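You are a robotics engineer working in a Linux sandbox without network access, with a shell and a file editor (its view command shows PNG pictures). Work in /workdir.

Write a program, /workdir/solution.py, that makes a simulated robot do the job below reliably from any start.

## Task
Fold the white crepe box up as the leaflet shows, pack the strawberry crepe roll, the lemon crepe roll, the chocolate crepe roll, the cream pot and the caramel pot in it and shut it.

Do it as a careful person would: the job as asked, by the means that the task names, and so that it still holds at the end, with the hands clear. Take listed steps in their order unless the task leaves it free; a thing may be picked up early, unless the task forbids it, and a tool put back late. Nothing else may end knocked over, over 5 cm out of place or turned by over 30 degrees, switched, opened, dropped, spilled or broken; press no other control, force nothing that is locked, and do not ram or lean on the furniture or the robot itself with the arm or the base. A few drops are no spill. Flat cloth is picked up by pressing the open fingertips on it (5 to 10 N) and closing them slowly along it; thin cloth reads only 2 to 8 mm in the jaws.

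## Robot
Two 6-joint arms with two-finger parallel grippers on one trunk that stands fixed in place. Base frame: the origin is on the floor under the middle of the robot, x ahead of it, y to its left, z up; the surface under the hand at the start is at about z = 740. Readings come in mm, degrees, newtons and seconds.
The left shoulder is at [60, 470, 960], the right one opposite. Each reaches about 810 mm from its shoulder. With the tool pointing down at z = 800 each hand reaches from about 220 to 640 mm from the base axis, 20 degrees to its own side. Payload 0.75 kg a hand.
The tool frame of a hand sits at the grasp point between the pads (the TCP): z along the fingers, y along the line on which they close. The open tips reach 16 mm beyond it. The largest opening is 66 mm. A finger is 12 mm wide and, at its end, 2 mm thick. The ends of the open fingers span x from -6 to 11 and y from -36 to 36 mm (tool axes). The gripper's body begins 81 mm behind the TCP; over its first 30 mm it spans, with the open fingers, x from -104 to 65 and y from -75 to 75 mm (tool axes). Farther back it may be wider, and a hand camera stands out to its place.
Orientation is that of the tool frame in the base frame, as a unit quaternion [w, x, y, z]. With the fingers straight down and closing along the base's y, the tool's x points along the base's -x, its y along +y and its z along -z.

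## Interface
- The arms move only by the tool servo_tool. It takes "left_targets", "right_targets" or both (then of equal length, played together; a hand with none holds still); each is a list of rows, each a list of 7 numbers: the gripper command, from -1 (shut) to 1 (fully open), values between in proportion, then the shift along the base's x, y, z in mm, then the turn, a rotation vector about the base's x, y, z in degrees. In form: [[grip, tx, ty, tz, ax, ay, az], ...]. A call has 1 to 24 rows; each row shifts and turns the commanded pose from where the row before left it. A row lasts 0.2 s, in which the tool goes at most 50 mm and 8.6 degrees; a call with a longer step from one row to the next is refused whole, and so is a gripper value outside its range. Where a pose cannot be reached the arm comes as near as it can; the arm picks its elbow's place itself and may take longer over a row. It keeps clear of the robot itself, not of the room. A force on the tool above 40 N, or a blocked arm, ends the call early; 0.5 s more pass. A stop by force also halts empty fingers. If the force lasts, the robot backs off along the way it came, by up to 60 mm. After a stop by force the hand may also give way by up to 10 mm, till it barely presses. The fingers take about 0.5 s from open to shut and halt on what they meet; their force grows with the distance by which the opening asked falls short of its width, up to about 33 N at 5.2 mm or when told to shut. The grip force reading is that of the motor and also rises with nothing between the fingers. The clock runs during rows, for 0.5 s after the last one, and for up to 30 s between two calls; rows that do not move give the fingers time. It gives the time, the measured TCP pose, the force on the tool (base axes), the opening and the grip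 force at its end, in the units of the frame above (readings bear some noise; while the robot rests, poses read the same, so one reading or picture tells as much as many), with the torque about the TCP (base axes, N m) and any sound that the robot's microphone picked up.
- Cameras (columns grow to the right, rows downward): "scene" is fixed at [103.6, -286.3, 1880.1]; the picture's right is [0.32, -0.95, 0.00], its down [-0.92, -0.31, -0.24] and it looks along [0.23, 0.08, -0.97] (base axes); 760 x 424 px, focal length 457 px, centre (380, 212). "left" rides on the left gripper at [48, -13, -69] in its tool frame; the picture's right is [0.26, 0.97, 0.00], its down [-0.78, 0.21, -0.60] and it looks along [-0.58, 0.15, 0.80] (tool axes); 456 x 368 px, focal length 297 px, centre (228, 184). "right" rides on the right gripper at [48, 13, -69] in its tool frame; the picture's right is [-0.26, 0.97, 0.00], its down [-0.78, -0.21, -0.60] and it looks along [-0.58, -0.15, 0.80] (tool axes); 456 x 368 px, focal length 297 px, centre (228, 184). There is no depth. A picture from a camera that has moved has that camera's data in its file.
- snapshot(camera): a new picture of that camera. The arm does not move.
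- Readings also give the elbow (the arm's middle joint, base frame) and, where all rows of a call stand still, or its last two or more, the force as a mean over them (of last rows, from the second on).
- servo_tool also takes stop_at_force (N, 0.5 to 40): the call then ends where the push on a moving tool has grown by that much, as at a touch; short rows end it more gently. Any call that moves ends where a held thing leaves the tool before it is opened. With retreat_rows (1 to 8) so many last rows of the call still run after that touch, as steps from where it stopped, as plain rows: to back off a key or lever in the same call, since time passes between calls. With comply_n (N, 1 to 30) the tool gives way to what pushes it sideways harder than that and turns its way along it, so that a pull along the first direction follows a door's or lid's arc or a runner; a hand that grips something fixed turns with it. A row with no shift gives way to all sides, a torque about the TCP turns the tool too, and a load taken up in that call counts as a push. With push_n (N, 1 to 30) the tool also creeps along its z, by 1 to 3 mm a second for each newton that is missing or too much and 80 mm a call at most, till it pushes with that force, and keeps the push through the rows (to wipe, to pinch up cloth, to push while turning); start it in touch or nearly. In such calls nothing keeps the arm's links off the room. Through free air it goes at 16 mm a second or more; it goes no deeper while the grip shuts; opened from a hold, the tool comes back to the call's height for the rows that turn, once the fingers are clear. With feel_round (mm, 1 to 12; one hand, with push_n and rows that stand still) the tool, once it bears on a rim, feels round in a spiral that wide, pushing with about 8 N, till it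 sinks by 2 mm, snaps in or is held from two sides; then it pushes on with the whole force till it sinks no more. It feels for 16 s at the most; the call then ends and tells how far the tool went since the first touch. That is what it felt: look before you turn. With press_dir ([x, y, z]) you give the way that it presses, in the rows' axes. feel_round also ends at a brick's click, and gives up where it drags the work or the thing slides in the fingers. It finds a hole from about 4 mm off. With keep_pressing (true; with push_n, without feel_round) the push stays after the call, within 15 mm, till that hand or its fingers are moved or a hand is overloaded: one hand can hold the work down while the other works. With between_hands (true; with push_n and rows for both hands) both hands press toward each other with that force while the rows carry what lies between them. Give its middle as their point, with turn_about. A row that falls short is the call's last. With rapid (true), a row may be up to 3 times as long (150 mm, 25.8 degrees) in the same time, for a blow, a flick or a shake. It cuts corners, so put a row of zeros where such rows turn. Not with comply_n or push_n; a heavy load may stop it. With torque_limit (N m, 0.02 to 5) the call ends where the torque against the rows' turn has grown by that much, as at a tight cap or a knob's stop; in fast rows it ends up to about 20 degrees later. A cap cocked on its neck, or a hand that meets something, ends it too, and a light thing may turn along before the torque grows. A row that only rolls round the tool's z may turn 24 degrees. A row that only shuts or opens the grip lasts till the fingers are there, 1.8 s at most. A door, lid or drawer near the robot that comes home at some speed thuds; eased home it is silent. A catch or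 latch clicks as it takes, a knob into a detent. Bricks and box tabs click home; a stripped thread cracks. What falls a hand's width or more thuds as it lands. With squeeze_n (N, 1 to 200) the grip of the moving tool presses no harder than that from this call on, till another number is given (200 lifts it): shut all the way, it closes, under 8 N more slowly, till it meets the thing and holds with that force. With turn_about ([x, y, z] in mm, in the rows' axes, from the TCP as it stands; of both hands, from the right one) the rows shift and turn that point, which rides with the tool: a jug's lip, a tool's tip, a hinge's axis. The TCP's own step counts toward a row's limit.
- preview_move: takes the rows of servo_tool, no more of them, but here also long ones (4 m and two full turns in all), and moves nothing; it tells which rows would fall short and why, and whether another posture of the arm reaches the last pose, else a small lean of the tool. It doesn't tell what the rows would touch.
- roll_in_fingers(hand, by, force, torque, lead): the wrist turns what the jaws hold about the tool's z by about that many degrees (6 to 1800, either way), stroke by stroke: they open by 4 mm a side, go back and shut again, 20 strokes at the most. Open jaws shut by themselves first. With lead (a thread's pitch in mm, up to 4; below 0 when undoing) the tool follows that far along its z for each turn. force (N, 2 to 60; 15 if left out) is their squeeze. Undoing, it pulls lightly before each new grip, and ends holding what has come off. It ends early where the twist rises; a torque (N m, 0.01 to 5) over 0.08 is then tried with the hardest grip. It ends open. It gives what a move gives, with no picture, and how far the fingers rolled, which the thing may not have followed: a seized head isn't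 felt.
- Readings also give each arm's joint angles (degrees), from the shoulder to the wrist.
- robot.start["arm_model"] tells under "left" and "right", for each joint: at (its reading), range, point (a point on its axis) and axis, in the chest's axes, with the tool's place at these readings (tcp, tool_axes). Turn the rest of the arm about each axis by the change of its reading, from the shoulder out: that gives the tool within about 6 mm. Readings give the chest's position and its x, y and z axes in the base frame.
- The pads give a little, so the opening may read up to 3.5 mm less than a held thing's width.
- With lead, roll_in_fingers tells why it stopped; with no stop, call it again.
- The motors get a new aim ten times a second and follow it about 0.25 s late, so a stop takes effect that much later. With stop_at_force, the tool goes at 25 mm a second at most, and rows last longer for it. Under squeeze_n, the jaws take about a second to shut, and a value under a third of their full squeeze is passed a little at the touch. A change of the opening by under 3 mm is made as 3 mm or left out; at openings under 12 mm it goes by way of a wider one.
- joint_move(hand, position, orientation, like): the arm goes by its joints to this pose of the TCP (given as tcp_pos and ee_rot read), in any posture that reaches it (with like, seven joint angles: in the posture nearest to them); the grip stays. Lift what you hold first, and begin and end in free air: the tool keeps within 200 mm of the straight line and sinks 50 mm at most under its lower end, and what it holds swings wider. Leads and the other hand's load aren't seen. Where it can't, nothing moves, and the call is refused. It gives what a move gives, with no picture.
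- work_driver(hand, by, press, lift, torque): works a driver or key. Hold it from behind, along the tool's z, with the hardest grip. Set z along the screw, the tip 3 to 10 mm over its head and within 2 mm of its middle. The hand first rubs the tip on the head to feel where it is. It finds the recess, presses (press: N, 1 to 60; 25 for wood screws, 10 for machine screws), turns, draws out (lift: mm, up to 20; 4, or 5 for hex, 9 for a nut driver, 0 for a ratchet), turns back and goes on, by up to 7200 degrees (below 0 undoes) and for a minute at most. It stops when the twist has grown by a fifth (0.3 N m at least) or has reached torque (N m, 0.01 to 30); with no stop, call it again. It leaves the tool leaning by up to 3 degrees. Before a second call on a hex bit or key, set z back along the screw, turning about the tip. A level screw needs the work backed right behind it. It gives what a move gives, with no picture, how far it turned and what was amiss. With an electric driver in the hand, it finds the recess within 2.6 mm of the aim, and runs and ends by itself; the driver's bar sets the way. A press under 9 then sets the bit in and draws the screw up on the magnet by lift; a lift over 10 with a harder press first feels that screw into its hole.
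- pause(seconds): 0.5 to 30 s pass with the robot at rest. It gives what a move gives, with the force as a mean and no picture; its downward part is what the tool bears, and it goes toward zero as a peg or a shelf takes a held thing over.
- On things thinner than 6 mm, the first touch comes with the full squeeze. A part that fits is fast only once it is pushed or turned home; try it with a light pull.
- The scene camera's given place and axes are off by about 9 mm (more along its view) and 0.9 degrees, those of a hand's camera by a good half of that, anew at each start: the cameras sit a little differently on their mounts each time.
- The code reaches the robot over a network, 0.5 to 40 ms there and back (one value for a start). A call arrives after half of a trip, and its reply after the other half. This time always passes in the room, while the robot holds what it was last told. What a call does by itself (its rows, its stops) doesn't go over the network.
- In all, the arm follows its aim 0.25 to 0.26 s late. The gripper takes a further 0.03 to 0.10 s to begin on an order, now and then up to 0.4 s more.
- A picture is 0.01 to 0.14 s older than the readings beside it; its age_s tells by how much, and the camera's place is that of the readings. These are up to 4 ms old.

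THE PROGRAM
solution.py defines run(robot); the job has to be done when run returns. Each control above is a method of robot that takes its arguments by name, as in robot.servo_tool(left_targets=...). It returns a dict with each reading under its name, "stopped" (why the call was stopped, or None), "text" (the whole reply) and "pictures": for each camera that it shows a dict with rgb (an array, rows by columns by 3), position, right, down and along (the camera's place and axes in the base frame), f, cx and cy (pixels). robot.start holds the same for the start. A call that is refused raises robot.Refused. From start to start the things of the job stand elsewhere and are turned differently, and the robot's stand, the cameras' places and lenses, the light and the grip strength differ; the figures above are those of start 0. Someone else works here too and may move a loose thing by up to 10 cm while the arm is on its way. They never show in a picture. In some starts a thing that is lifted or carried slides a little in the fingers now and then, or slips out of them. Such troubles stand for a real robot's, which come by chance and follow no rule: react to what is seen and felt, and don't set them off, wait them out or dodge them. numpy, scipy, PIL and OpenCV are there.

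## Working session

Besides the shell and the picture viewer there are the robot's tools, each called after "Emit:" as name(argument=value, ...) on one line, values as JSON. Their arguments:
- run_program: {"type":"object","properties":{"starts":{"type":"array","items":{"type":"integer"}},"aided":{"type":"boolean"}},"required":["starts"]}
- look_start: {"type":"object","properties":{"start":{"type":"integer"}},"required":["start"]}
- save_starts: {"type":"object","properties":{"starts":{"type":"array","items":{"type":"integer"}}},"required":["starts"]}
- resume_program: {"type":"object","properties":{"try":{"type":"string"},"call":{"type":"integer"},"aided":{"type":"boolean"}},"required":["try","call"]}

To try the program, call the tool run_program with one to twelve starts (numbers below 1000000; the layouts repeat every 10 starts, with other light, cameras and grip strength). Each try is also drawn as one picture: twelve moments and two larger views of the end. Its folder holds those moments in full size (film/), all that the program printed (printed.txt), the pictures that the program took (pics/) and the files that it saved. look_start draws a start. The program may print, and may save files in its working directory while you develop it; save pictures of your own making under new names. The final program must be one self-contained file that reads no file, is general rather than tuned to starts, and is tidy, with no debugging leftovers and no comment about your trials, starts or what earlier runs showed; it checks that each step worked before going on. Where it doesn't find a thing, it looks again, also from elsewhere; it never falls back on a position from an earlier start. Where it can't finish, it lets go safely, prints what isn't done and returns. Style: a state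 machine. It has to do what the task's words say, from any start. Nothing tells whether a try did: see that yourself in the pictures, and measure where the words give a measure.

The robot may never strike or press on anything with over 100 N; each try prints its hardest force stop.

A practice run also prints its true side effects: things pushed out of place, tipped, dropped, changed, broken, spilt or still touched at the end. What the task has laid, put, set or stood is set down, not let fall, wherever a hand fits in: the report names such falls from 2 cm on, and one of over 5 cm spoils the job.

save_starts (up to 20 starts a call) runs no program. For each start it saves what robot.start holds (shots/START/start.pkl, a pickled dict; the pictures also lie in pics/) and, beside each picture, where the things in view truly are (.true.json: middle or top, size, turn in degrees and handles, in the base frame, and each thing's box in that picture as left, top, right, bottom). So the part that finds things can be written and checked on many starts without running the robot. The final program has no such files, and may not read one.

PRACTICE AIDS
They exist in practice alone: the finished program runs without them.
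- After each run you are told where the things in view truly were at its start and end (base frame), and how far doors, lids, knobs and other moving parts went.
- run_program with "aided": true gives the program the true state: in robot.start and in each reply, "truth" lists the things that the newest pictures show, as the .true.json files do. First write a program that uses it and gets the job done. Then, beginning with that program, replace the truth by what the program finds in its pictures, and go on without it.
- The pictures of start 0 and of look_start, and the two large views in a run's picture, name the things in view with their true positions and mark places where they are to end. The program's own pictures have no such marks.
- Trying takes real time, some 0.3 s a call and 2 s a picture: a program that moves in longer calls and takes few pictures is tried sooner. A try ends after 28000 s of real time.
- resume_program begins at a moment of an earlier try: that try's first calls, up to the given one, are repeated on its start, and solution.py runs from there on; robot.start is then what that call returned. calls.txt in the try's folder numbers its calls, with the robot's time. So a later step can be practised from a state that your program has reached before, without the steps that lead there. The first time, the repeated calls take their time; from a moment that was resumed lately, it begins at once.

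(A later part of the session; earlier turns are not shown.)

```bash
cd /workdir; cat src/e_goods.py src/f_cell.py
```

```text
# ------------------------------------------------------------------------------------- goods

TALL = 21.0         # the height of rolls and pots


class Item:
    """A roll or a pot: its size, its colour (ranges of hue, saturation and value) and where it lies."""

    def __init__(self, name, length, width, hues, saturations, values=(.25, 9)):
        self.name, self.length, self.width = name, length, width
        self.colour = (hues, saturations, values)
        self.round = length == width
        self.place, self.yaw = None, 0.0

    def spine(self, place, yaw):
        """Points along its middle; it reaches half its width from them."""
        reach = (self.length - self.width) / 2
        return place + np.linspace(-reach, reach, 5)[:, None] * vec(cos(yaw), sin(yaw), 0)

    def template(self, yaw, step):
        """Weights that answer to its shape on a chart: positive on it and negative round it."""
        ticks = np.arange(-(count := int((self.length / 2 + 16) / step)), count + 1) * step
        x, y = np.meshgrid(ticks, ticks, indexing='ij')
        along, across = np.abs(x * cos(yaw) + y * sin(yaw)), y * cos(yaw) - x * sin(yaw)
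        outside = np.hypot(np.maximum(along - (self.length - self.width) / 2, 0), across) - self.width / 2 - 2
        body = np.clip(-outside / 8, 0, 1)
        ring = np.clip(1 - np.abs(outside - 7) / 7, 0, 1)
        return (body / body.sum()).astype(np.float32), (ring / ring.sum()).astype(np.float32)


def make_items():
    return [Item('strawberry crepe roll', 120, 32, (-20, 13), (.3, 1)),
            Item('lemon crepe roll', 120, 32, (41, 65), (.42, 1)),
            Item('chocolate crepe roll', 120, 32, (10, 33), (.25, 1), (.2, 1.15)),
            Item('cream pot', 43, 43, (195, 260), (.14, 1)),
            Item('caramel pot', 43, 43, (20, 39), (.62, 1), (.7, 9))]


PASTRY = ((24, 46), (.25, .72), (.55, 9))       # the colour of a roll's bare ends


class Chart:
    """A picture redrawn as a map of a level plane, its colours taken relative to the background's."""

    def __init__(self, view, middle, half, step):
        self.step = step
        x, y = np.meshgrid(*(np.arange(-size, size + 1, step) for size in half), indexing='ij')
        self.points = middle + np.dstack([x, y, np.zeros_like(x)])
        pixels = view.project(self.points)
        self.seen = view.shows(pixels) & ((self.points - view.eye) @ view.axes[:, 2] > 25)
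        rgb = sample(cv2.GaussianBlur(view.rgb.astype(np.float32), (0, 0), 1.5 if view.arm else .5), pixels)
        self.rgb = rgb / (np.median(rgb[self.seen], 0) + 1 if self.seen.any() else np.float32(255))
        self.hsv = cv2.cvtColor(self.rgb, cv2.COLOR_RGB2HSV)
        self.hsv[..., 0] = (self.hsv[..., 0] + 60) % 360 - 60

    def coloured(self, colour):
        low, high = np.transpose(colour)
        return np.all((self.hsv >= low) & (self.hsv <= high), -1) & self.seen

    def at(self, image, points):
        """The values, at these points, of an image that is laid out like the chart."""
        return sample(image.astype(np.float32), ((points - self.points[0, 0]) / self.step)[None, :, 1::-1])[0]

    def find(self, item):
        """Where the item lies, as (place, yaw), or None if it isn't on the chart."""
        own = self.coloured(item.colour)
        whole = own if item.round else own | self.coloured(PASTRY)
        whole = cv2.morphologyEx(whole.astype(np.float32), cv2.MORPH_CLOSE, np.ones((int(12 / self.step) | 1,) * 2))
        own, whole = own.astype(np.float32), whole + .3 * ~self.seen

        def best(yaw):
            body, ring = item.template(yaw, self.step)
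            share = cv2.filter2D(own, -1, body, borderType=cv2.BORDER_CONSTANT)
            scores = cv2.filter2D(whole.astype(np.float32), -1, body - ring) * np.minimum(share / .3, 1)
            return scores.max(), yaw, np.unravel_index(scores.argmax(), scores.shape)

        score, yaw, cell = max(map(best, [0] if item.round else range(0, 180, 12)))
        if not item.round:
            score, yaw, cell = max(map(best, range(yaw - 8, yaw + 9, 2)))
        self.score = score
        return (self.points[cell].copy(), float(yaw)) if score > .42 else None

    def bare(self, seeds):
        """Where bare table is: the smooth grey stretches that these points lie on."""
        smooth = cv2.GaussianBlur(np.log(self.hsv[..., 2] + .15), (0, 0), 1.2)
        rough = np.hypot(cv2.Sobel(smooth, cv2.CV_32F, 1, 0), cv2.Sobel(smooth, cv2.CV_32F, 0, 1)) / 8 / self.step
        plain = (rough < .0065) & (self.hsv[..., 1] < .14) & (self.hsv[..., 2] > .42) & (self.hsv[..., 2] < 1.7) & self.seen
        plain = cv2.morphologyEx(plain.astype(np.uint8), cv2.MORPH_OPEN, np.ones((7, 7)))
        labels = cv2.connectedComponents(plain)[1]
        cells = np.round((seeds - self.points[0, 0])[:, :2] / self.step).astype(int).clip(0, np.array(plain.shape) - 1)
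        return np.isin(labels, labels[tuple(cells.T)]) & (labels > 0)
# ---------------------------------------------------------------------------- the work place

STILL = 0.01        # the spread of something that is taken as known


def leaning(arm, away, outward, closing):
    """Tool axes with the hand leaning away from the robot and out to its own side."""
    lean = vec(np.tan(np.radians(away)), np.tan(np.radians(outward)) * arm.side, 1)
    return tool_axes(-lean, closing)


class Cell:
    """The robot with what it knows of the box, and the moves that all steps share."""

    def __init__(self, link):
        self.robot = Robot(link)
        self.box = Box(400, 0)
        self.unsure = {}        # the range of each crease whose angle has to be found in the next pictures
        self.scene_error = np.zeros(6)

    @property
    def left(self):
        return self.robot.left

    @property
    def right(self):
        return self.robot.right

    def view(self, camera):
        return View(self.robot, getattr(camera, 'name', camera), self.scene_error)

    def choose_rests(self):
        """Find for each arm the pose in which it hides least of the table from the scene camera."""
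        eye = self.view('scene').eye
        spots = np.array([(x, y, TABLE) for x in range(260, 720, 30) for y in range(-600, 601, 30)])
        weights = np.where((spots[:, 0] < 560) & (np.abs(spots[:, 1]) < 400), 3, 1)
        for arm in self.robot.arms:
            def cost(rest):
                return weights @ hidden(arm.solids(arm.reach(rest)), eye, spots, 9) + norm(rest.p - vec(400, 0, 850)) / 20

            turns = [turn(angle * arm.side * EZ) for angle in range(-90, 46, 15)]
            arm.rest = min((Way(arm.shoulder + R @ vec(radius, 0, height), R @ DOWN, OPEN)
                            for R in turns for radius, height in ((230, 60), (160, 20), (200, 150))), key=cost)

    def park(self, *arms):
        """Take the hands up and out of the scene camera's view."""
        away = {arm: arm.rest for arm in arms or self.robot.arms if norm(arm.aimed().p - arm.rest.p) > 15}
        if away:
            self.robot.swing(away)

    def find_blank(self):
        view, self.box = self.view('scene'), Box(430, 0)
        search(view, self.box, [*range(-48, 49, 3), *range(132, 229, 3)], 230, 9)
        fit([view], self.box, [self.free_pose(20)], (8, 5, 3))
        if view.agreement(self.box) < .6:
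            raise Trouble('the flat box is not to be seen')
        return view

    def free_pose(self, shift):
        """The box's pose on the table, as an unknown for a fit."""
        return self.box.pose, self.box.pose.copy(), vec(shift, shift, STILL, STILL, STILL, shift / 3)

    def calibrate(self, scene):
        """Learn the joints' and cameras' errors from pictures of the flat blank."""
        box, views = self.box, [scene]

        def adjust(spans):
            unknowns = [(box.pose, vec(0, 0, TABLE + CARD / 2, 0, 0, 0), vec(1e4, 1e4, STILL, STILL, STILL, 1e4)),
                        (self.scene_error, 0, vec(9, 9, 12, .8, .8, .8))]
            for arm in self.robot.arms:
                unknowns += [(arm.offset, 0, vec(1.2, .6, .6, 2.5, 2, 2.5)), (arm.mount, 0, vec(6, 6, 6, .45, .45, .45))]
            fit(views, box, unknowns + [(view.slack, 0, vec(.7, .7, .7, .15, .15, .15)) for view in views[1:]], spans)

        poses = ((370, 190, 980, 0, 0, 0), (400, 170, 880, 0, 0, 73), (330, 200, 850, 0, 45, 0), (450, 150, 850, -20, 25, 0),
                 (480, 250, 860, -40, 10, -90), (400, 250, 880, 0, 0, -90), (330, 250, 860, 40, 10, -90))
        for x, y, z, away, outward, roll in poses:
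            self.robot.swing({arm: Way(vec(x, y * arm.side, z), leaning(arm, away, outward, turn(EZ * roll * arm.side) @ EY))
                              for arm in self.robot.arms})
            self.robot.wait(.5)
            before = [arm.offset.copy() for arm in self.robot.arms]
            for arm in self.robot.arms:
                view = self.view(arm)
                align(view, box, 72 if len(views) < 3 else 45)
                fit([view], box, [(view.slack, 0, vec(10, 10, 10, 3, 3, 3))], (12, 8, 5, 3))
                if view.agreement(box) > .65:
                    views.append(view)
                    adjust((4, 3))
            for arm, offset in zip(self.robot.arms, before):
                arm.aim = arm.aim + arm.offset - offset
        return views

    def scan(self, views, name, angles):
        """Set a crease to the one of these angles that the views bear out best."""
        def score(angle):
            box = self.box.folded({name: angle})
            return sum((support - .5) @ weights for support, weights in (view.support(box, CARRIES[INDEX[name]], 1.3) for view in views))

        self.box[name] = max(angles, key=score)

    def look(self, *arms):
        """Bring the box up to date from the scene camera and these hands' cameras.  Gives the scene view."""
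        views = [self.view(camera) for camera in ('scene', *arms)]
        self.update(views)
        return views[0]

    def locate(self, scene, panels):
        """Find the box by these panels, near where it was or else farther off."""
        box, before = self.box, self.box.pose.copy()
        for yaws, reach, step in ((np.arange(-4, 5, 2), 16, 4), (np.arange(-45, 46, 3), 140, 7)):
            search(scene, box, before[5] + yaws, reach, step, panels)
            fit([scene], box, [self.free_pose(8)], (6, 4), panels)
            if scene.agreement(box, panels) > .6:
                return
            box.pose[:] = before
        raise Trouble('the box is not to be seen')

    def update(self, views):
        """Fit the box to the views, of which the first is the scene camera's."""
        box, scene, unsure = self.box, views[0], self.unsure
        sure = ~CARRIES[[INDEX[name] for name in unsure]].any(0)
        if len(scene.outline(box, sure).which) > 45 or len(views) == 1:
            self.locate(scene, sure)
        self.unsure = {}
        spreads = np.where(np.abs(box.angles) > 1, 1.5, STILL)
        slack = [(view.slack, 0, vec(.5, .5, .5, .12, .12, .12) * (1 if view.arm else vec(3, 3, 3, .2, .2, .8))) for view in views]
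        if views[1:]:
            fit(views, box, [self.free_pose(5)] + slack, (8, 5), sure)
        for name, (low, high) in unsure.items():
            self.scan(views, name, np.arange(low, high + .1, 2))
            spreads[INDEX[name]] = 10
        fit(views, box, [self.free_pose(5), (box.angles, box.angles.copy(), spreads)] + slack * (len(views) > 1), (6, 4, 3))

    def rise(self, *arms, by=60, grip=None):
        self.robot.move({arm: Way(arm.aimed().p + EZ * by, arm.aimed().R, grip) for arm in arms})

    def drag(self, goal):
        """Slide the box to a pose, with a fingertip of each hand pressing on it."""
        robot, start = self.robot, self.box.pose.copy()
        spots = {self.left: [(x, 104.5, 57.5) for x in (0, -50, 50)] if self.box['front'] > 80 else
                 [(x, y, CARD) for y in (30, 65, -10) for x in (0, -45, 45)],
                 self.right: [(x, y, CARD) for y in (-260, -210, -310) for x in (0, 50, -50)]}

        def at(arm, spot, t, height, push=None):
            box = self.box.folded({})
            box.pose = start + (goal - start) * t
            return way(box.at(*spot[:2], spot[2] + height), leaning(arm, -5, 20, EY), grip=0, push=push)

        def unease(arm, spot):
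            ends = [at(arm, spot, t, height) for t in (0, 1) for height in (0, 90)]
            joints = [arm.reach(end) for end in ends]
            if any(q is None for q in joints):
                return np.inf
            return max(0, 45 - min(q[2] for q in joints)) + max(0, 310 - ends[0].p[0]) / 2

        spots = {arm: min(choices, key=lambda spot: unease(arm, spot)) for arm, choices in spots.items()}
        ways = lambda *args: {arm: at(arm, spot, *args) for arm, spot in spots.items()}
        robot.swing(ways(0, 90))
        self.look(self.left)
        start = self.box.pose.copy()
        robot.move(ways(0, 12))
        robot.settle(*spots, within=1.5)
        robot.move(ways(0, -2, -8 * EZ), speed=5)
        path = [ways(t, -2) for t in np.linspace(0, 1, 6)]
        pushes = {arm: 1.5 * unit(path[-1][arm].p - path[0][arm].p + 1e-6) - 8 * EZ for arm in spots}
        robot.move({arm: [step[arm]._replace(push=pushes[arm]) for step in path[1:]] for arm in spots}, speed=8)
        for _ in range(3):
            misses = {arm: (path[-1][arm].p - arm.pose().p) * vec(1, 1, 0) for arm in spots}
            self.note(self.left, [], 'drag %s' % np.round(list(misses.values()))[:, :2].ravel())
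            if max(map(norm, misses.values())) < 5:
                break
            robot.move({arm: Way(arm.aimed().p + .8 * misses[arm], arm.aimed().R, push=pushes[arm]) for arm in spots}, speed=4)
        miss = np.mean([path[-1][arm].p - arm.pose().p for arm in spots], 0)
        robot.move({arm: Way(arm.pose().p + EZ * 4, arm.aimed().R) for arm in spots}, speed=4)
        self.rise(*spots, by=90, grip=OPEN)
        self.box.pose = goal - np.r_[miss[:2], 0, 0, 0, 0]
        self.look(*spots)

    def let_go(self):
        """Open the hands and draw them back from wherever they are."""
        for arm in self.robot.arms:
            p, R = arm.pose()[:2]
            try:
                self.robot.move({arm: Way(p + EZ, R, min(OPEN, arm.opening + 16))}, hold=3, squeeze_n=200)
                if p[2] < TABLE + 200:
                    self.robot.move({arm: Way(p - 60 * R[:, 2], R)}, speed=12)
                    self.robot.move({arm: Way(p - 60 * R[:, 2] + 70 * EZ, R)})
            except Trouble:
                self.robot.play({arm: [(arm.aim + vec(0, -12, 0, 0, 0, 0), arm.grip, ZERO)]})

    def note(self, arm, name, tag):
        pass
```

```bash
cd /workdir; cat src/f_pack.py
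```

```text
# ----------------------------------------------------------------------------------- packing

PAD = TIP - vec(0, 0, 6)        # the point between the pads that is brought to an item's middle
GENTLE = 3.5                    # the squeeze for soft things
CLEAR_X = 480.0                 # up to here nothing tall stands on the table
WORK_POSES = {'far': (365, 140), 'near': (405, 125), 'front': (368, 0), 'lid': (400, -15)}

Grasp = namedtuple('Grasp', 'cost arm heading along across')
Grasp.__doc__ = """A way to hold an item: the hand's turn from the item's length, and its leans."""


def grasp_way(grasp, item, place, yaw):
    axes = turn(EZ * (yaw + grasp.heading)) @ turn(EY * grasp.along) @ turn(EX * grasp.across) @ DOWN
    return way(place + EZ * abs(grasp.across) / 4, axes, PAD, min(OPEN, item.width + 24))


def viewpoint(target):
    """The Way from which the hand's camera has a good view of what it is about to take."""
    return Way(target.p + target.R @ vec(40, 0, -105), target.R, OPEN)


def drawn_in(target):
    """The same Way, but no farther out than where the table is clear of tall things."""
    return target._replace(p=np.minimum(target.p, vec(CLEAR_X, np.inf, np.inf)))


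class Packer(Cell):
    """Finding, carrying and packing the rolls and pots."""

    def __init__(self, link):
        super().__init__(link)
        self.items = make_items()
        self.slots = {}
        self.setbacks = 0       # how often the present state has gone wrong
        self.chart = self.bare = self.overhead = self.clutter = None

    def sight(self, arm, item, middle, half=150):
        """Look for an item round a place with a hand's camera."""
        return Chart(self.view(arm), middle, (half, half), 2).find(item)

    def seek(self, item):
        """Look for an item with the hands' cameras, from over the box and from all along the table."""
        for x, y in (self.box.pose[:2], (420, 250), (420, -250), (350, 480), (350, -480), (560, 430), (560, -430)):
            arm = self.left if y > 0 else self.right
            self.robot.swing({arm: Way(vec(x - 110, y + 40 * arm.side, TABLE + 220), leaning(arm, 0, 10, EY), OPEN)})
            found = self.sight(arm, item, vec(x, y, TABLE + 12), 260)
            self.park(arm)
            if found:
                return found
        raise Trouble(f'the {item.name} is not to be seen')

    def take_stock(self):
        """Find the box, the items, the bare table and what else stands on it."""
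        self.park()
        self.overhead = self.look()
        chart = Chart(self.overhead, vec(540, 0, TABLE + 12), (360, 720), 3)
        for item in self.items:
            item.place, item.yaw = chart.find(item) or self.seek(item)
        self.chart = Chart(self.overhead, vec(540, 0, TABLE), (360, 720), 3)
        self.bare = self.chart.bare(np.array([(x, y, 0) for x in range(340, 560, 30) for y in range(-480, 481, 30)]))
        points = self.chart.points
        known = self.bare | (points[..., 0] < CLEAR_X + 60) | (self.off_blank(points, [self.box.pose]) < 20)
        for item in self.items:
            known |= self.off_item(points, item) < 25
        known = cv2.morphologyEx(known.astype(np.uint8), cv2.MORPH_CLOSE, np.ones((9, 9)))
        self.clutter = np.clip(1 - cv2.distanceTransform(known, cv2.DIST_L2, 3) * chart.step / 25, 0, 1)

    @staticmethod
    def off_blank(points, poses):
        """How far these points lie outside the flat blank at any of these poses."""
        distances = []
        for pose in poses:
            local = (points - pose[:3]) @ turn(pose[5] * EZ)
            distances.append(np.maximum(np.abs(local[..., 0]) - 155, np.abs(local[..., 1] + 93.5) - 313.5))
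        return np.min(distances, 0)

    @staticmethod
    def off_item(points, item):
        gaps = points[..., None, :2] - item.spine(item.place, item.yaw)[:, :2]
        return np.linalg.norm(gaps, axis=-1).min(-1) - item.width / 2

    def work_pose(self, name):
        return vec(*WORK_POSES[name], TABLE + CARD / 2, 0, 0, 0)

    def sweep(self, names):
        """The poses that the box passes on its way to these work poses."""
        stops = [self.box.pose] + [self.work_pose(name) for name in names]
        return [a + (b - a) * t for a, b in zip(stops, stops[1:]) for t in np.linspace(0, 1, 5)]

    def off_walls(self, points):
        """How far inside the box's walls these points are, at the least."""
        local = (points - self.box.pose[:3]) @ self.box.axes + 1.5 * EY
        return 98 - np.abs(local[:, :2]).max()

    def in_box(self, item):
        return self.box['front'] > 80 and self.off_walls(item.spine(item.place, item.yaw)) > item.width / 2 - 6

    def obstacles(self, item):
        """Points on the tops of the box and of the other items."""
        points = [shift + np.linspace(a, b, 14) @ R.T for name, (shift, R) in self.box.frames().items()
                  for a, b in zip(PANELS[name].outline, np.roll(PANELS[name].outline, 1, 0))]
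        ring = np.array([(cos(angle), sin(angle), 0) for angle in range(0, 360, 30)])
        for other in self.items:
            if other is not item:
                points += [point + 9 * EZ + ring * (other.width / 2 - 2) for point in other.spine(other.place, other.yaw)]
        points = np.vstack(points)
        return points[points[:, 2] > TABLE + 8]

    def crowding(self, arm, target, obstacles):
        """How near the hand comes to other things at a Way: 0 if they are far, infinite if it can't go there."""
        q = arm.reach(target)
        if q is None:
            return np.inf
        parts = arm.solids(q, target.grip)[:-2]
        gap = min(solid.distance((obstacles - origin) @ axes).min() for solid, origin, axes in parts)
        corners = np.vstack([origin + solid.corners @ axes.T for solid, origin, axes in parts[:len(BODY)]])
        if gap < 2 or corners[:, 2].min() < TABLE + 15:
            return np.inf
        behind = self.overhead.ground(self.overhead.project(corners), TABLE)
        low = corners[:, 2] < TABLE + 220
        return max(0, 10 - gap) / 4 + max(0, 38 - q[2]) / 10 + (q[5] / 170) ** 2 + .7 * np.sum(self.chart.at(self.clutter, behind) * low)

    def grasps(self, item, skews, obstacles):
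        """The ways to take an item where it lies, best first."""
        headings = [(heading, 0) for heading in range(0, 360, 20)] if item.round else [
            (flip + skew, skew) for flip in (0, 180) for skew in skews]
        found = []
        for arm in self.robot.arms:
            for (heading, skew), along, across in product(headings, range(-40, 41, 10), (0,) if item.round else (0, -10, 10)):
                grasp = Grasp((along / 25) ** 2 + (across / 10) ** 2 + (skew / 15) ** 2, arm, heading, along, across)
                target = grasp_way(grasp, item, item.place, item.yaw)
                if all(arm.reach(pose) is not None for pose in (target, viewpoint(target), drawn_in(viewpoint(target)))):
                    found.append(grasp._replace(cost=grasp.cost + self.crowding(arm, target, obstacles)))
        return sorted((grasp for grasp in found if grasp.cost < np.inf), key=lambda grasp: grasp.cost)

    @staticmethod
    def route(start, end, obstacles):
        """Ways from one to the other that keep a held item just clear of what is below it."""
        bends = np.array([start.p, drawn_in(start).p, drawn_in(end).p, end.p])
        marks = np.r_[0, np.cumsum(np.linalg.norm(np.diff(bends, axis=0), axis=1) + 1e-3)]
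        swing, path = turn_vector(end.R @ start.R.T), []
        for t in np.linspace(0, 1, int(marks[-1] / 40) + 3):
            p = vec(*(np.interp(t * marks[-1], marks, column) for column in bends.T))
            below = obstacles[np.linalg.norm(obstacles[:, :2] - p[:2], axis=1) < 140, 2]
            p[2] = start.p[2] + below.max(initial=TABLE + 8) + 12 - TABLE
            path.append(Way(p, turn(swing * t) @ start.R))
        return path

    def plan(self, item, goals, skews=(0,)):
        """The best grasp, and the turn of the hand's heading, for bringing an item to one of these (cost, place, yaw)."""
        obstacles, best = self.obstacles(item), (np.inf, None)
        for grasp in self.grasps(item, skews, obstacles)[:60]:
            start = grasp_way(grasp, item, item.place, item.yaw)
            for cost, place, yaw in goals:
                for heading in range(0, 360, 30 if item.round else 180):
                    if grasp.cost + cost >= best[0]:
                        continue
                    end = grasp_way(grasp._replace(heading=heading), item, place, yaw)._replace(grip=item.width + 10)
                    total = grasp.cost + cost + self.crowding(grasp.arm, end, obstacles)
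                    if total < best[0] and grasp.arm.follows([start, *self.route(start, end, obstacles), end]):
                        best = (total, (grasp, heading, place, yaw))
        return best[1]

    def pick(self, item, grasp):
        """Look at an item from near by and close the fingers on it."""
        robot, arm = self.robot, grasp.arm
        above = viewpoint(grasp_way(grasp, item, item.place, item.yaw))
        robot.swing({arm: drawn_in(above)})
        robot.move({arm: above})
        found = self.sight(arm, item, item.place)
        if not found or norm(found[0] - item.place) > 25 or abs(sin(found[1] - item.yaw)) > .25:
            raise Trouble(f'the {item.name} is no longer where it was')
        item.place, item.yaw = found[0], item.yaw + wrap(2 * (found[1] - item.yaw)) / 2
        target = grasp_way(grasp, item, item.place, item.yaw)
        robot.move({arm: target._replace(p=target.p - 32 * target.R[:, 2])})
        robot.settle(arm, within=1.2)
        found = self.sight(arm, item, item.place, 90)
        self.note(arm, [], 'again %s' % (found and (found[0] - item.place, found[1] - item.yaw),))
        robot.move({arm: target}, speed=7)
        robot.settle(arm, within=1.5)
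        self.note(arm, [], 'round %s %s' % (item.name, item.place))
        robot.set_grip(arm, 0, 6, squeeze_n=GENTLE)
        self.note(arm, [], 'held %s' % robot.link.last[robot.outer(arm.name) + '_grasp_force'])
        if not item.width - 9 < arm.opening < item.width + 9:
            raise Trouble(f'the fingers have missed the {item.name}')

    def carry(self, item, grasp, heading, place, yaw):
        """Take an item to a place and set it down there."""
        robot, arm = self.robot, grasp.arm
        self.pick(item, grasp)
        obstacles, held = self.obstacles(item), arm.opening
        end = grasp_way(grasp._replace(heading=heading), item, place + 1.5 * EZ, yaw)._replace(grip=None)
        path = self.route(arm.aimed(), end, obstacles)
        if True:
            robot.move({arm: path[0]}, speed=10, holding=True)
            robot.move({arm: path[1:]}, speed=20, holding=True)
            found = self.sight(arm, item, arm.place(PAD), 90)
            self.note(arm, [], 'over %s' % (found and found[0] - arm.place(PAD),))
            if arm.opening < held - 6:
                raise Slipped(f'the {item.name} has left the fingers')
            robot.move({arm: end._replace(p=end.p + 26 * EZ)}, speed=12, holding=True)
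            robot.settle(arm, within=1.2)
            robot.move({arm: end}, speed=6, holding=True)
        robot.set_grip(arm, held + 11, 3, squeeze_n=200)
        self.note(arm, [], 'set down')
        above = viewpoint(end)
        robot.move({arm: [end._replace(p=end.p + 70 * EZ), drawn_in(above._replace(p=above.p + 20 * EZ))]}, speed=18)
        item.place, item.yaw = place, yaw

    def set_aside(self, item, poses):
        """Move an item to a bare spot within easy reach, out of the way of the box at these poses."""
        room = cv2.distanceTransform(self.bare.astype(np.uint8), cv2.DIST_L2, 3) * self.chart.step
        goals = []
        for x, y, yaw in product(range(300, 661, 20), range(-640, 641, 20), (0,) if item.round else (0, 30, 60, 90, 120, 150)):
            place = vec(x, y, TABLE + 12)
            spine = item.spine(place, yaw)
            free = self.chart.at(room, spine).min() - item.width / 2
            if free > 6:
                free = min(free, self.off_blank(spine, poses).min() - item.width / 2 - 28)
            if free > 6:
                far = max(0, norm(place[:2] - vec(60, 470 * np.sign(y))) - 480)
                goals.append((norm(place - item.place) / 200 + far / 25 + max(0, 22 - free) / 6, place, yaw))
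        plan = self.plan(item, sorted(goals, key=lambda goal: goal[0])[:25], (0, -15, 15, -30, 30))
        if not plan:
            raise Trouble(f'there is no way to move the {item.name} aside')
        self.carry(item, *plan)

    def clear_way(self, names):
        """Move aside what lies where the box is to be worked on."""
        for _ in range(2 * len(self.items)):
            self.take_stock()
            poses = self.sweep(names)
            room = {item: self.off_blank(item.spine(item.place, item.yaw), poses[1:]).min() - item.width / 2
                    for item in self.items if not self.in_box(item)}
            if min(room.values(), default=np.inf) > 20:
                return
            self.set_aside(min(room, key=room.get), poses)
        raise Trouble('the table round the box does not get clear')

    def shift_box(self, name, within=14):
        """Have the box at one of its work poses, with a clear table round it."""
        goal, within = self.work_pose(name), max(9, within - 6 * self.setbacks)
        for _ in range(4):
            if norm(self.box.pose[:2] - goal[:2]) < within and abs(self.box.pose[5]) < min(within / 3, 5):
                return
            self.clear_way([name])
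            self.drag(goal)
        raise Trouble('the box does not slide into place')

    def slot(self, item):
        """Places for an item in the box, as (cost, place, yaw): the rolls side by side, the pots in a row at their ends."""
        if not self.slots:
            side = np.sign(sum(other.place[1] for other in self.items if other.round)) or 1
            rows = [(x, -28 * side) for x in (50, 0, -50)] + [(x, 64 * side) for x in (31, -31)]
            self.slots = dict(zip(self.items, rows))
        packed, goals = [other for other in self.items if self.in_box(other)], []
        middle, axes = self.box.at(0, -1.5, CARD + 12), self.box.axes
        for x, y, yaw in product(range(-70, 71, 5), range(-70, 71, 5), (90,) if item.round else (90, 0)):
            place, yaw = middle + axes @ vec(x, y, 0), self.box.pose[5] + yaw
            spine = item.spine(place, yaw)
            free = min([self.off_walls(spine)] + [self.off_item(spine, other).min() for other in packed]) - item.width / 2
            if free > 3:
                goals.append((norm(vec(x, y) - self.slots[item]) / 25 + max(0, 9 - free) / 4 + abs(cos(yaw)), place, yaw))
        return sorted(goals, key=lambda goal: goal[0])[:6]

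    def pack(self, item):
        plan = self.plan(item, self.slot(item))
        if plan and plan[0].cost < 6:
            self.carry(item, *plan)
        else:
            self.set_aside(item, [self.box.pose])
```

```bash
cd /workdir; cat src/g_fold.py
```

```text
# ----------------------------------------------------------------------------------- folding

def lasting(bend):
    """The fold that a fresh crease keeps after it has been bent this far."""
    return max(0.0, .58 * (bend - 15.5))


def spring(bend, kept=0.0):
    """The moment, in N mm, with which a wall's crease resists at this bend."""
    return 6 * max(0.0, bend - max(kept, lasting(bend)))


LANE = 45.0         # how far beyond the box's middle the front wall is worked on
FRONT = ['front', 'rim', 'inner', ('side', NEAR), ('front ear', NEAR), ('front ear', FAR)]


class Folder(Packer):
    """The ways of folding one crease."""

    def flip_for(self, arm, ways):
        """Which finger (+1 or -1) to use so that the arm reaches ways(finger) with the least wrist roll."""
        rolls = {}
        for flip in (1, -1):
            joints = [arm.reach(target) for target in ways(flip)]
            if all(q is not None for q in joints):
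                rolls[flip] = max(abs(q[5]) for q in joints)
        if not rolls:
            raise Trouble('the box is out of reach')
        return min(rolls, key=rolls.get)

    def bear_down(self, arm, target, most=32):
        """Land on a Way and press on it as hard as the force limit allows.  Gives its height error."""
        self.robot.move({arm: target._replace(push=-13 * EZ)}, speed=2.5)
        more = np.sqrt(max(0, most ** 2 - norm(arm.force[:2]) ** 2)) - arm.force[2]
        self.robot.move({arm: [target._replace(push=-np.clip(13 + share * more, 13, 30) * EZ) for share in (.5, 1)]})
        return arm.pose().p[2] - target.p[2]

    def pinch(self, arm, name, along):
        """Raise a low panel: one fingertip holds its crease down, the other takes its edge round."""
        robot, low, roll = self.robot, self.box[name] < 13, 50
        start = self.box[name] if self.box[name] > 6 else 0
        flat = self.box.hinge(name, 0)
        span, rise = np.array([flat.out, flat.up]) @ (self.box.lip(name, start) - flat.origin)
        inset, first, squeeze, rate = self.variant(low)
        foot, top = -min(inset, OPEN - 5 - span), CARD / 2 - 1
        wide, hover, push = min(OPEN, span - foot + 7), 1.1 if low else 6, -23 * EZ - 2 * flat.out
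        tilt = atan2(CARD - hover, wide)

        def at(flip, lean, opening=wide, height=0.0, grip=None, push=None):
            flat = self.box.hinge(name, 0)
            place = flat.origin + flat.axis * along + flat.out * foot + flat.up * (top + height)
            axes = turn(flat.axis * (lean - tilt)) @ tool_axes(-flat.up, flat.out * flip)
            return way(place, axes, finger_tip(-flip, opening), opening if grip is None else grip, push)

        def close(lean, opening, squeeze):
            """Shut the fingers on the edge.  Gives their opening and where the inner one has come to stand."""
            robot.move({arm: at(flip, lean, opening, grip=span - 5, push=push)}, speed=1.3, hold=4, squeeze_n=squeeze)
            self.note(arm, name, 'squeezed %.1f %.1f' % (arm.place(finger_tip(-flip, arm.opening))[2], arm.place(finger_tip(flip, arm.opening))[2]))
            if arm.opening < span - 3.5:
                raise Slipped('the fingers have missed the edge')
            return arm.opening, (arm.place(finger_tip(-flip, arm.opening)) - self.box.hinge(name, 0).origin) @ flat.out

        def rolled(lean, share=1.0):
            inset = max(0, held + 1 - span)
            opening = held - inset * (1 - cos(lean)) - inset * sin(lean) * (rise + inset * sin(lean) / 2) / span
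            return at(flip, lean, opening, grip=min(span, opening) - 5, push=push * share)

        flip = self.flip_for(arm, lambda flip: [at(flip, 0), at(flip, roll), at(flip, 0, height=90)])
        above = lambda: at(flip, 0, height=70 + rise / 2)
        if norm(arm.aimed().p - above().p) > 30:
            robot.swing({arm: above()})
            self.look(arm)
        robot.move({arm: at(flip, 0, height=9)}, speed=15)
        robot.settle(arm)
        self.unsure = {name: (max(0, start - 6), .6 * start + 50)}
        if low:
            # Rock the hand from one fingertip to the other, to feel the tilt at which both are down.
            robot.move({arm: at(flip, 2.5, push=-18 * EZ)}, speed=2.5)
            inner = arm.place(finger_tip(-flip, wide))[2]
            robot.move({arm: at(flip, -2.5, height=2, push=-18 * EZ)}, spin=2)
            tilt = min(4.5, atan2(inner - arm.place(finger_tip(flip, wide))[2] - hover, wide))
            robot.move({arm: at(flip, 0, height=3)})
        top += self.bear_down(arm, at(flip, 0), 29)
        self.note(arm, name, 'landed %.1f %.1f' % (arm.place(finger_tip(-flip, wide))[2], arm.place(finger_tip(flip, wide))[2]))
        lean = 0
        try:
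            held, foot = close(0, span - foot, first)
            if low:
                # Let the outer fingertip down onto the table beside the edge, to grip as far down as can be.
                robot.move({arm: at(flip, -2, held, .8, held - 1, -20 * EZ)}, hold=2)
                held, foot = close(-1, held, squeeze)
            lean = 20
            robot.move({arm: [rolled(step) for step in np.r_[np.arange(rate / 2, roll, rate), roll]]}, spin=8.3, holding=True)
            self.note(arm, name, 'rolled')
            lean = max(0, lasting(start + roll) - start)
            robot.move({arm: [rolled(step, .5) for step in np.linspace(roll, lean, 8)[1:]]}, holding=True)
        except Slipped:
            pass
        robot.move({arm: at(flip, lean, arm.opening, 3, arm.grip)})
        robot.move({arm: at(flip, lean, arm.opening, 6, wide)}, hold=1, squeeze_n=200)
        robot.move({arm: [at(flip, lean / 2, height=14), above()]}, speed=18)
        self.look(arm)

    def variant(self, low):
        import os
        self.tries = getattr(self, 'tries', int(re.search(r'start(\d+)', os.getcwd())[1])) + 1
        choice = [(5, 12, 16, 5), (10, 11, 11, 5), (10, 8, 8, 5), (5, 12, 16, 8)][self.tries % 4] if low else [(5, 16, 16, 5), (10, 10, 10, 5), (5, 12, 12, 5)][self.tries % 3]
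        print('VARIANT', low, choice)
        return choice

    def crease(self, arm, name, along, bend, seconds):
        """Take a raised panel by its faces, bend it well over and hold it there."""
        robot, start = self.robot, self.box[name]
        press = -EZ * (.6 if name == 'inner' else 1)
        depth = min(self.box.lip(name, start)[2] - TABLE - 2, self.box.lip(name, 90)[2] - TABLE - 22)

        def at(flip, angle, height=0.0, wide=0.0, grip=None, push=None):
            flat = self.box.hinge(name, 0)
            axes = turn(flat.axis * max(0, angle - 90)) @ tool_axes(-flat.up, flat.out * flip)
            edge = self.box.lip(name, angle) + flat.axis * along + flat.up * height
            slant = min(angle, 90)
            opening = (depth * cos(slant) + CARD) / sin(slant)
            return way(edge, axes, finger_tip(flip, opening) - EZ * depth, opening + wide if grip is None else grip, push)

        flip = self.flip_for(arm, lambda flip: [at(flip, start), at(flip, bend), at(flip, start, 90)])
        robot.swing({arm: at(flip, start, 85, 16)})
        self.look(arm)
        robot.move({arm: at(flip, start, 25, 16)}, speed=15)
        robot.settle(arm)
        robot.move({arm: at(flip, start, 1, 16)}, speed=6)
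        half, self.unsure = max(start, 45), {name: (start - 8, 105)}
        robot.move({arm: [at(flip, angle, 0, -7, push=8 * press) for angle in np.linspace(start, half, 5)]}, squeeze_n=18)
        robot.move({arm: [at(flip, angle, 0, -7, push=8 * press) for angle in np.linspace(half, 90, 9)]}, hold=1, squeeze_n=200)
        self.note(arm, name, 'closed')
        over = np.linspace(90, bend, 13)
        robot.move({arm: [at(flip, angle, grip=0, push=np.interp(angle, (90, bend), (8, 15)) * press) for angle in over[1:]]})
        self.note(arm, name, 'bent')
        for span in seconds:
            robot.wait(span)
        self.note(arm, name, 'held')
        robot.move({arm: [at(flip, angle, grip=0, push=5 * press) for angle in over[-2::-1]]})
        robot.move({arm: at(flip, 90, grip=36)}, hold=2)
        robot.move({arm: at(flip, 90, 80, grip=36)})
        self.look(arm)

    def hem(self, arm, name, along, bend, seconds=0):
        """Fold a raised panel nearly flat: one fingertip holds the card inside it, the other finger closes over it."""
        robot, start = self.robot, self.box[name]
        flat = self.box.hinge(name, 0)
        plane = np.array([flat.out, flat.up])
        lip = lambda angle: plane @ (self.box.lip(name, angle) - flat.origin)
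        inset = min(OPEN - 5 - lip(start)[0], max(18, (4 - lip(bend) @ vec(cos(50), sin(50))) / cos(50)))
        foot = vec(-inset, CARD / 2 - 1)
        bend = next(angle for angle in np.arange(bend, 90, -1) if (lip(angle) - foot) @ vec(cos(50), sin(50)) > 3)

        def at(flip, angle, height=0.0, wide=0.0, push=None):
            flat = self.box.hinge(name, 0)
            lean = np.interp(angle, (max(start, 60), 140), (0, 50))
            closing, rising = vec(cos(lean), sin(lean)), vec(-sin(lean), cos(lean))
            face = lip(angle) - np.linspace(0, 40, 41)[:, None] * vec(cos(angle), sin(angle)) - foot
            opening = max(face[face @ rising >= 0] @ closing)
            axes = turn(flat.axis * lean) @ tool_axes(-flat.up, flat.out * flip)
            place = flat.origin + flat.axis * along + flat.out * foot[0] + flat.up * (foot[1] + height)
            opening = min(OPEN, opening + wide)
            return way(place, axes, finger_tip(-flip, opening), opening, push)

        flip = self.flip_for(arm, lambda flip: [at(flip, start), at(flip, bend), at(flip, start, 90)])
        robot.swing({arm: at(flip, start, 100, 12)})
        self.look(arm)
        robot.move({arm: at(flip, start, 9, 12)}, speed=15)
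        robot.settle(arm)
        robot.move({arm: at(flip, start, 0, 12, -13 * EZ)}, speed=2.5)
        self.unsure = {name: (start - 8, 115)}
        self.note(arm, name, 'landed inset %d bend %d' % (inset, bend))
        robot.move({arm: [at(flip, angle, 0, -2.5, -16 * EZ) for angle in np.arange(start, bend, 4)]}, squeeze_n=20)
        robot.move({arm: at(flip, bend, 0, -3, -16 * EZ)}, hold=3)
        self.note(arm, name, 'flat')
        if seconds:
            robot.wait(seconds)
        robot.move({arm: [at(flip, angle, 0, 2, -8 * EZ) for angle in np.linspace(bend, 75, 12)]}, squeeze_n=200)
        robot.move({arm: [at(flip, 75, 4, 12), at(flip, 75, 100, 12)]}, speed=18)
        self.look(arm)

    def fold_ears(self, side, bend=160):
        """Take both ears of a side wall by their faces and bend each well in, while the other holds the box."""
        robot, ears = self.robot, {self.left: ('front ear', side), self.right: ('back ear', side)}
        starts, tilt = {arm: self.box[name] for arm, name in ears.items()}, 15 if side == NEAR else 2

        def at(arm, angle, height=0.0, grip=None):
            box = self.box.folded({('side', side): 90})
            hinge = box.hinge(ears[arm], angle)
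            axes = tool_axes(hinge.out * sin(tilt) - EZ * cos(tilt), side * np.cross(hinge.out, EZ))
            return way(hinge.origin + hinge.out * 45 + EZ * (8 + height), axes, grip=grip)

        robot.swing({arm: at(arm, starts[arm], 60, 50) for arm in ears})
        self.look(*ears)
        robot.move({arm: at(arm, starts[arm]) for arm in ears}, speed=15)
        robot.settle(*ears)
        self.unsure = {name: (0, 104) for name in ears.values()}
        robot.move({arm: at(arm, starts[arm], grip=0) for arm in ears}, hold=3, squeeze_n=200)
        for arm, name in ears.items():
            robot.move({arm: [at(arm, angle) for angle in np.linspace(starts[arm], bend, 21)[1:]]}, spin=8, hold=4)
            self.note(arm, name, 'bent')
            robot.move({arm: [at(arm, angle) for angle in np.linspace(bend, 86, 11)[1:]]}, spin=8)
        robot.move({arm: at(arm, 86, grip=30) for arm in ears}, hold=2)
        robot.move({arm: at(arm, 86, 65) for arm in ears}, speed=18)
        self.look(*ears)

    def hold_base(self):
        """Pin the base down with the right hand's fingertips.  Gives the Way that keeps it so."""
        arm, up = self.right, self.box.axes
        axes = up @ leaning(arm, 0, 33, EY)
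        at = lambda height: way(self.box.at(LANE, -20, CARD + height), axes, grip=0)
        self.robot.swing({arm: at(90)})
        self.robot.move({arm: at(9)}, speed=15)
        self.robot.settle(arm)
        self.bear_down(arm, at(-1))
        arm.aim, arm.sense = arm.read + arm.offset, np.zeros(6)
        return arm.aimed()

    def roll_front(self):
        """Stand the front wall up against the ears, and fold the inner wall down over them into its slots."""
        robot, box, arm = self.robot, self.box, self.left
        outward = box.axes[:, 1]

        def along(angle):
            return outward * cos(angle) + EZ * sin(angle)

        def lower_tip(place, lean, opening=OPEN, grip=OPEN, push=ZERO):
            return way(place, tool_axes(-along(90 - lean), outward), finger_tip(1, opening), grip, push)

        def on_wall(angle, radius, proud):
            return box.at(LANE, 106.5, CARD / 2) + along(angle) * radius + along(angle - 90) * proud

        def play(path, **options):
            braces = [hold._replace(push=-27 * EZ - .7 * outward * (step.push @ outward)) for step in path]
            robot.move({arm: path, self.right: braces}, **options)

        hold = self.hold_base()
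        robot.swing({arm: lower_tip(on_wall(box['front'], 72, 6) + along(45) * 85, 45)})
        self.look(arm)
        if box['front'] < 22:
            start, self.unsure = box['front'], {'front': (0, 50)}
            robot.move({arm: lower_tip(on_wall(start, 70, -7), 45)}, speed=15)
            robot.settle(arm)
            play([lower_tip(on_wall(start, radius, 1), 45, push=-3 * EZ) for radius in (66, 57)], speed=3)
            self.note(arm, FRONT, 'under')
            lift = lambda angle, kept: lower_tip(on_wall(angle, 55.5, .3), 45, push=along(angle + 115) * spring(angle, kept) / 50)
            play([lift(angle, 0) for angle in np.arange(start + 5, 76, 5)])
            self.note(arm, FRONT, 'lifted')
            play([lift(angle, 34) for angle in np.arange(69, 38, -6)] + [lower_tip(on_wall(30, 72, 6), 50)], speed=8)
            self.look(arm)
            if box['front'] < 22:
                raise Trouble('the front wall has not come up')
        kept, self.unsure = box['front'], {'front': (25, 92), 'rim': (0, 84), 'inner': (56, 126)}
        play([lower_tip(on_wall(kept, radius, 7), 52) for radius in (68, 43)], speed=8)
        robot.settle(arm)
        self.note(arm, FRONT, 'in')
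        press = lambda angle: along(angle + 95) * spring(angle, kept) / 44
        play([lower_tip(on_wall(angle, 43, 1.6), np.interp(angle, (50, 90), (52, 42)), push=press(angle))
              for angle in np.linspace(kept, 90, 16)[1:]])
        self.note(arm, FRONT, 'up')
        self.hold = hold
        self.note(self.right, [], 'holder')

    def fork(self):
        """Straddle the front wall and draw the inner wall down over the ears, where it hooks."""
        robot, box, arm, hold = self.robot, self.box, self.left, self.hold
        outward = box.axes[:, 1]
        start = box['rim'] + box['inner']

        def at(total, slack=0.0, down=7.0):
            rim = np.interp(total, (start, 135, 180), (box['rim'], 10, 58))
            inner = box.folded({'front': 90, 'rim': rim, 'inner': total - rim}).point('inner', LANE, 166.3 + 40, -CARD / 2)
            outer = box.at(LANE, 106.5 + CARD / 2, min(45, inner[2] - TABLE))
            opening, closing = min(OPEN, norm(outer - inner) + slack), unit(outer - inner)
            push = -outward * np.interp(total, (start, 100, 120), (4, 1.5, 0)) - EZ * np.interp(total, (start, 110), (1, down))
            along = box.axes @ turn(EY * np.interp(total, (125, 175), (0, 21))) @ -EZ
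            return way(outer, tool_axes(along - closing * (closing @ along), closing), finger_tip(1, opening), opening, push)

        def play(path, **options):
            braces = [hold._replace(push=-22 * EZ - .7 * outward * (step.push @ outward)) for step in path]
            robot.move({arm: path, self.right: braces}, **options)

        play([at(start, 14)], speed=4)
        for a, b in ((start, 120), (120, 150), (150, 175)):
            play([at(total) for total in np.linspace(a, b, 9)], speed=4, spin=3)
            self.note(arm, FRONT, 'fork %d' % b)
        play([at(180, down=2)._replace(grip=0)], hold=6, squeeze_n=12)
        self.note(arm, FRONT, 'shut')

    def seat_tabs(self):
        """Press on the rim, while the left hand holds the walls together, till the tabs click into their slots."""
        robot, box, arm, left = self.robot, self.box, self.right, self.left
        axes, fork, clicks = box.axes @ leaning(arm, 0, 50, EY), left.aimed(), robot.clicks
        at = lambda back, height: way(box.at(-62, 101 - back, 60 + height), axes, TIP - vec(0, 8.5, 20), grip=0)
        self.rise(arm, by=50)
        robot.move({arm: [at(60, 30), at(0, 10)]}, speed=20)
        robot.settle(arm)
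        self.note(arm, FRONT, 'above %.1f' % left.opening)
        self.bear_down(arm, at(0, -2), most=33)
        for aid in range(5):
            robot.wait(2.5)
            self.note(arm, FRONT, 'pressed%d %.1f %s %.1f' % (aid, left.opening, left.force, left.place()[2]))
            if robot.clicks > clicks:
                break
            if aid == 0:
                robot.move({left: Way(fork.p - 5 * EZ, fork.R, push=-12 * EZ)}, speed=1.5)
            elif aid == 1:
                robot.set_grip(left, 0, 3, squeeze_n=25)
                robot.move({left: Way(fork.p - 9 * EZ, fork.R, push=-20 * EZ)}, speed=1.5)
            elif aid == 2:
                robot.move({left: Way(left.pose().p, fork.R, 14)}, hold=2)
            elif aid == 3:
                robot.set_grip(left, 0, 6, squeeze_n=7)
        robot.set_grip(left, 40, 3, squeeze_n=200)
        robot.move({arm: at(30, 50), left: Way(fork.p + 80 * EZ, box.axes @ DOWN)})
        if robot.clicks > clicks:
            self.box = box.folded({'front': 90, 'rim': 81, 'inner': 98, **{(name, side): 89 for name in ('side', 'front ear') for side in (NEAR, FAR)}})
            self.unsure = {'front': (40, 92)}
        else:
            self.box = box.folded({'front': 52, 'rim': 28, 'inner': 74})
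```

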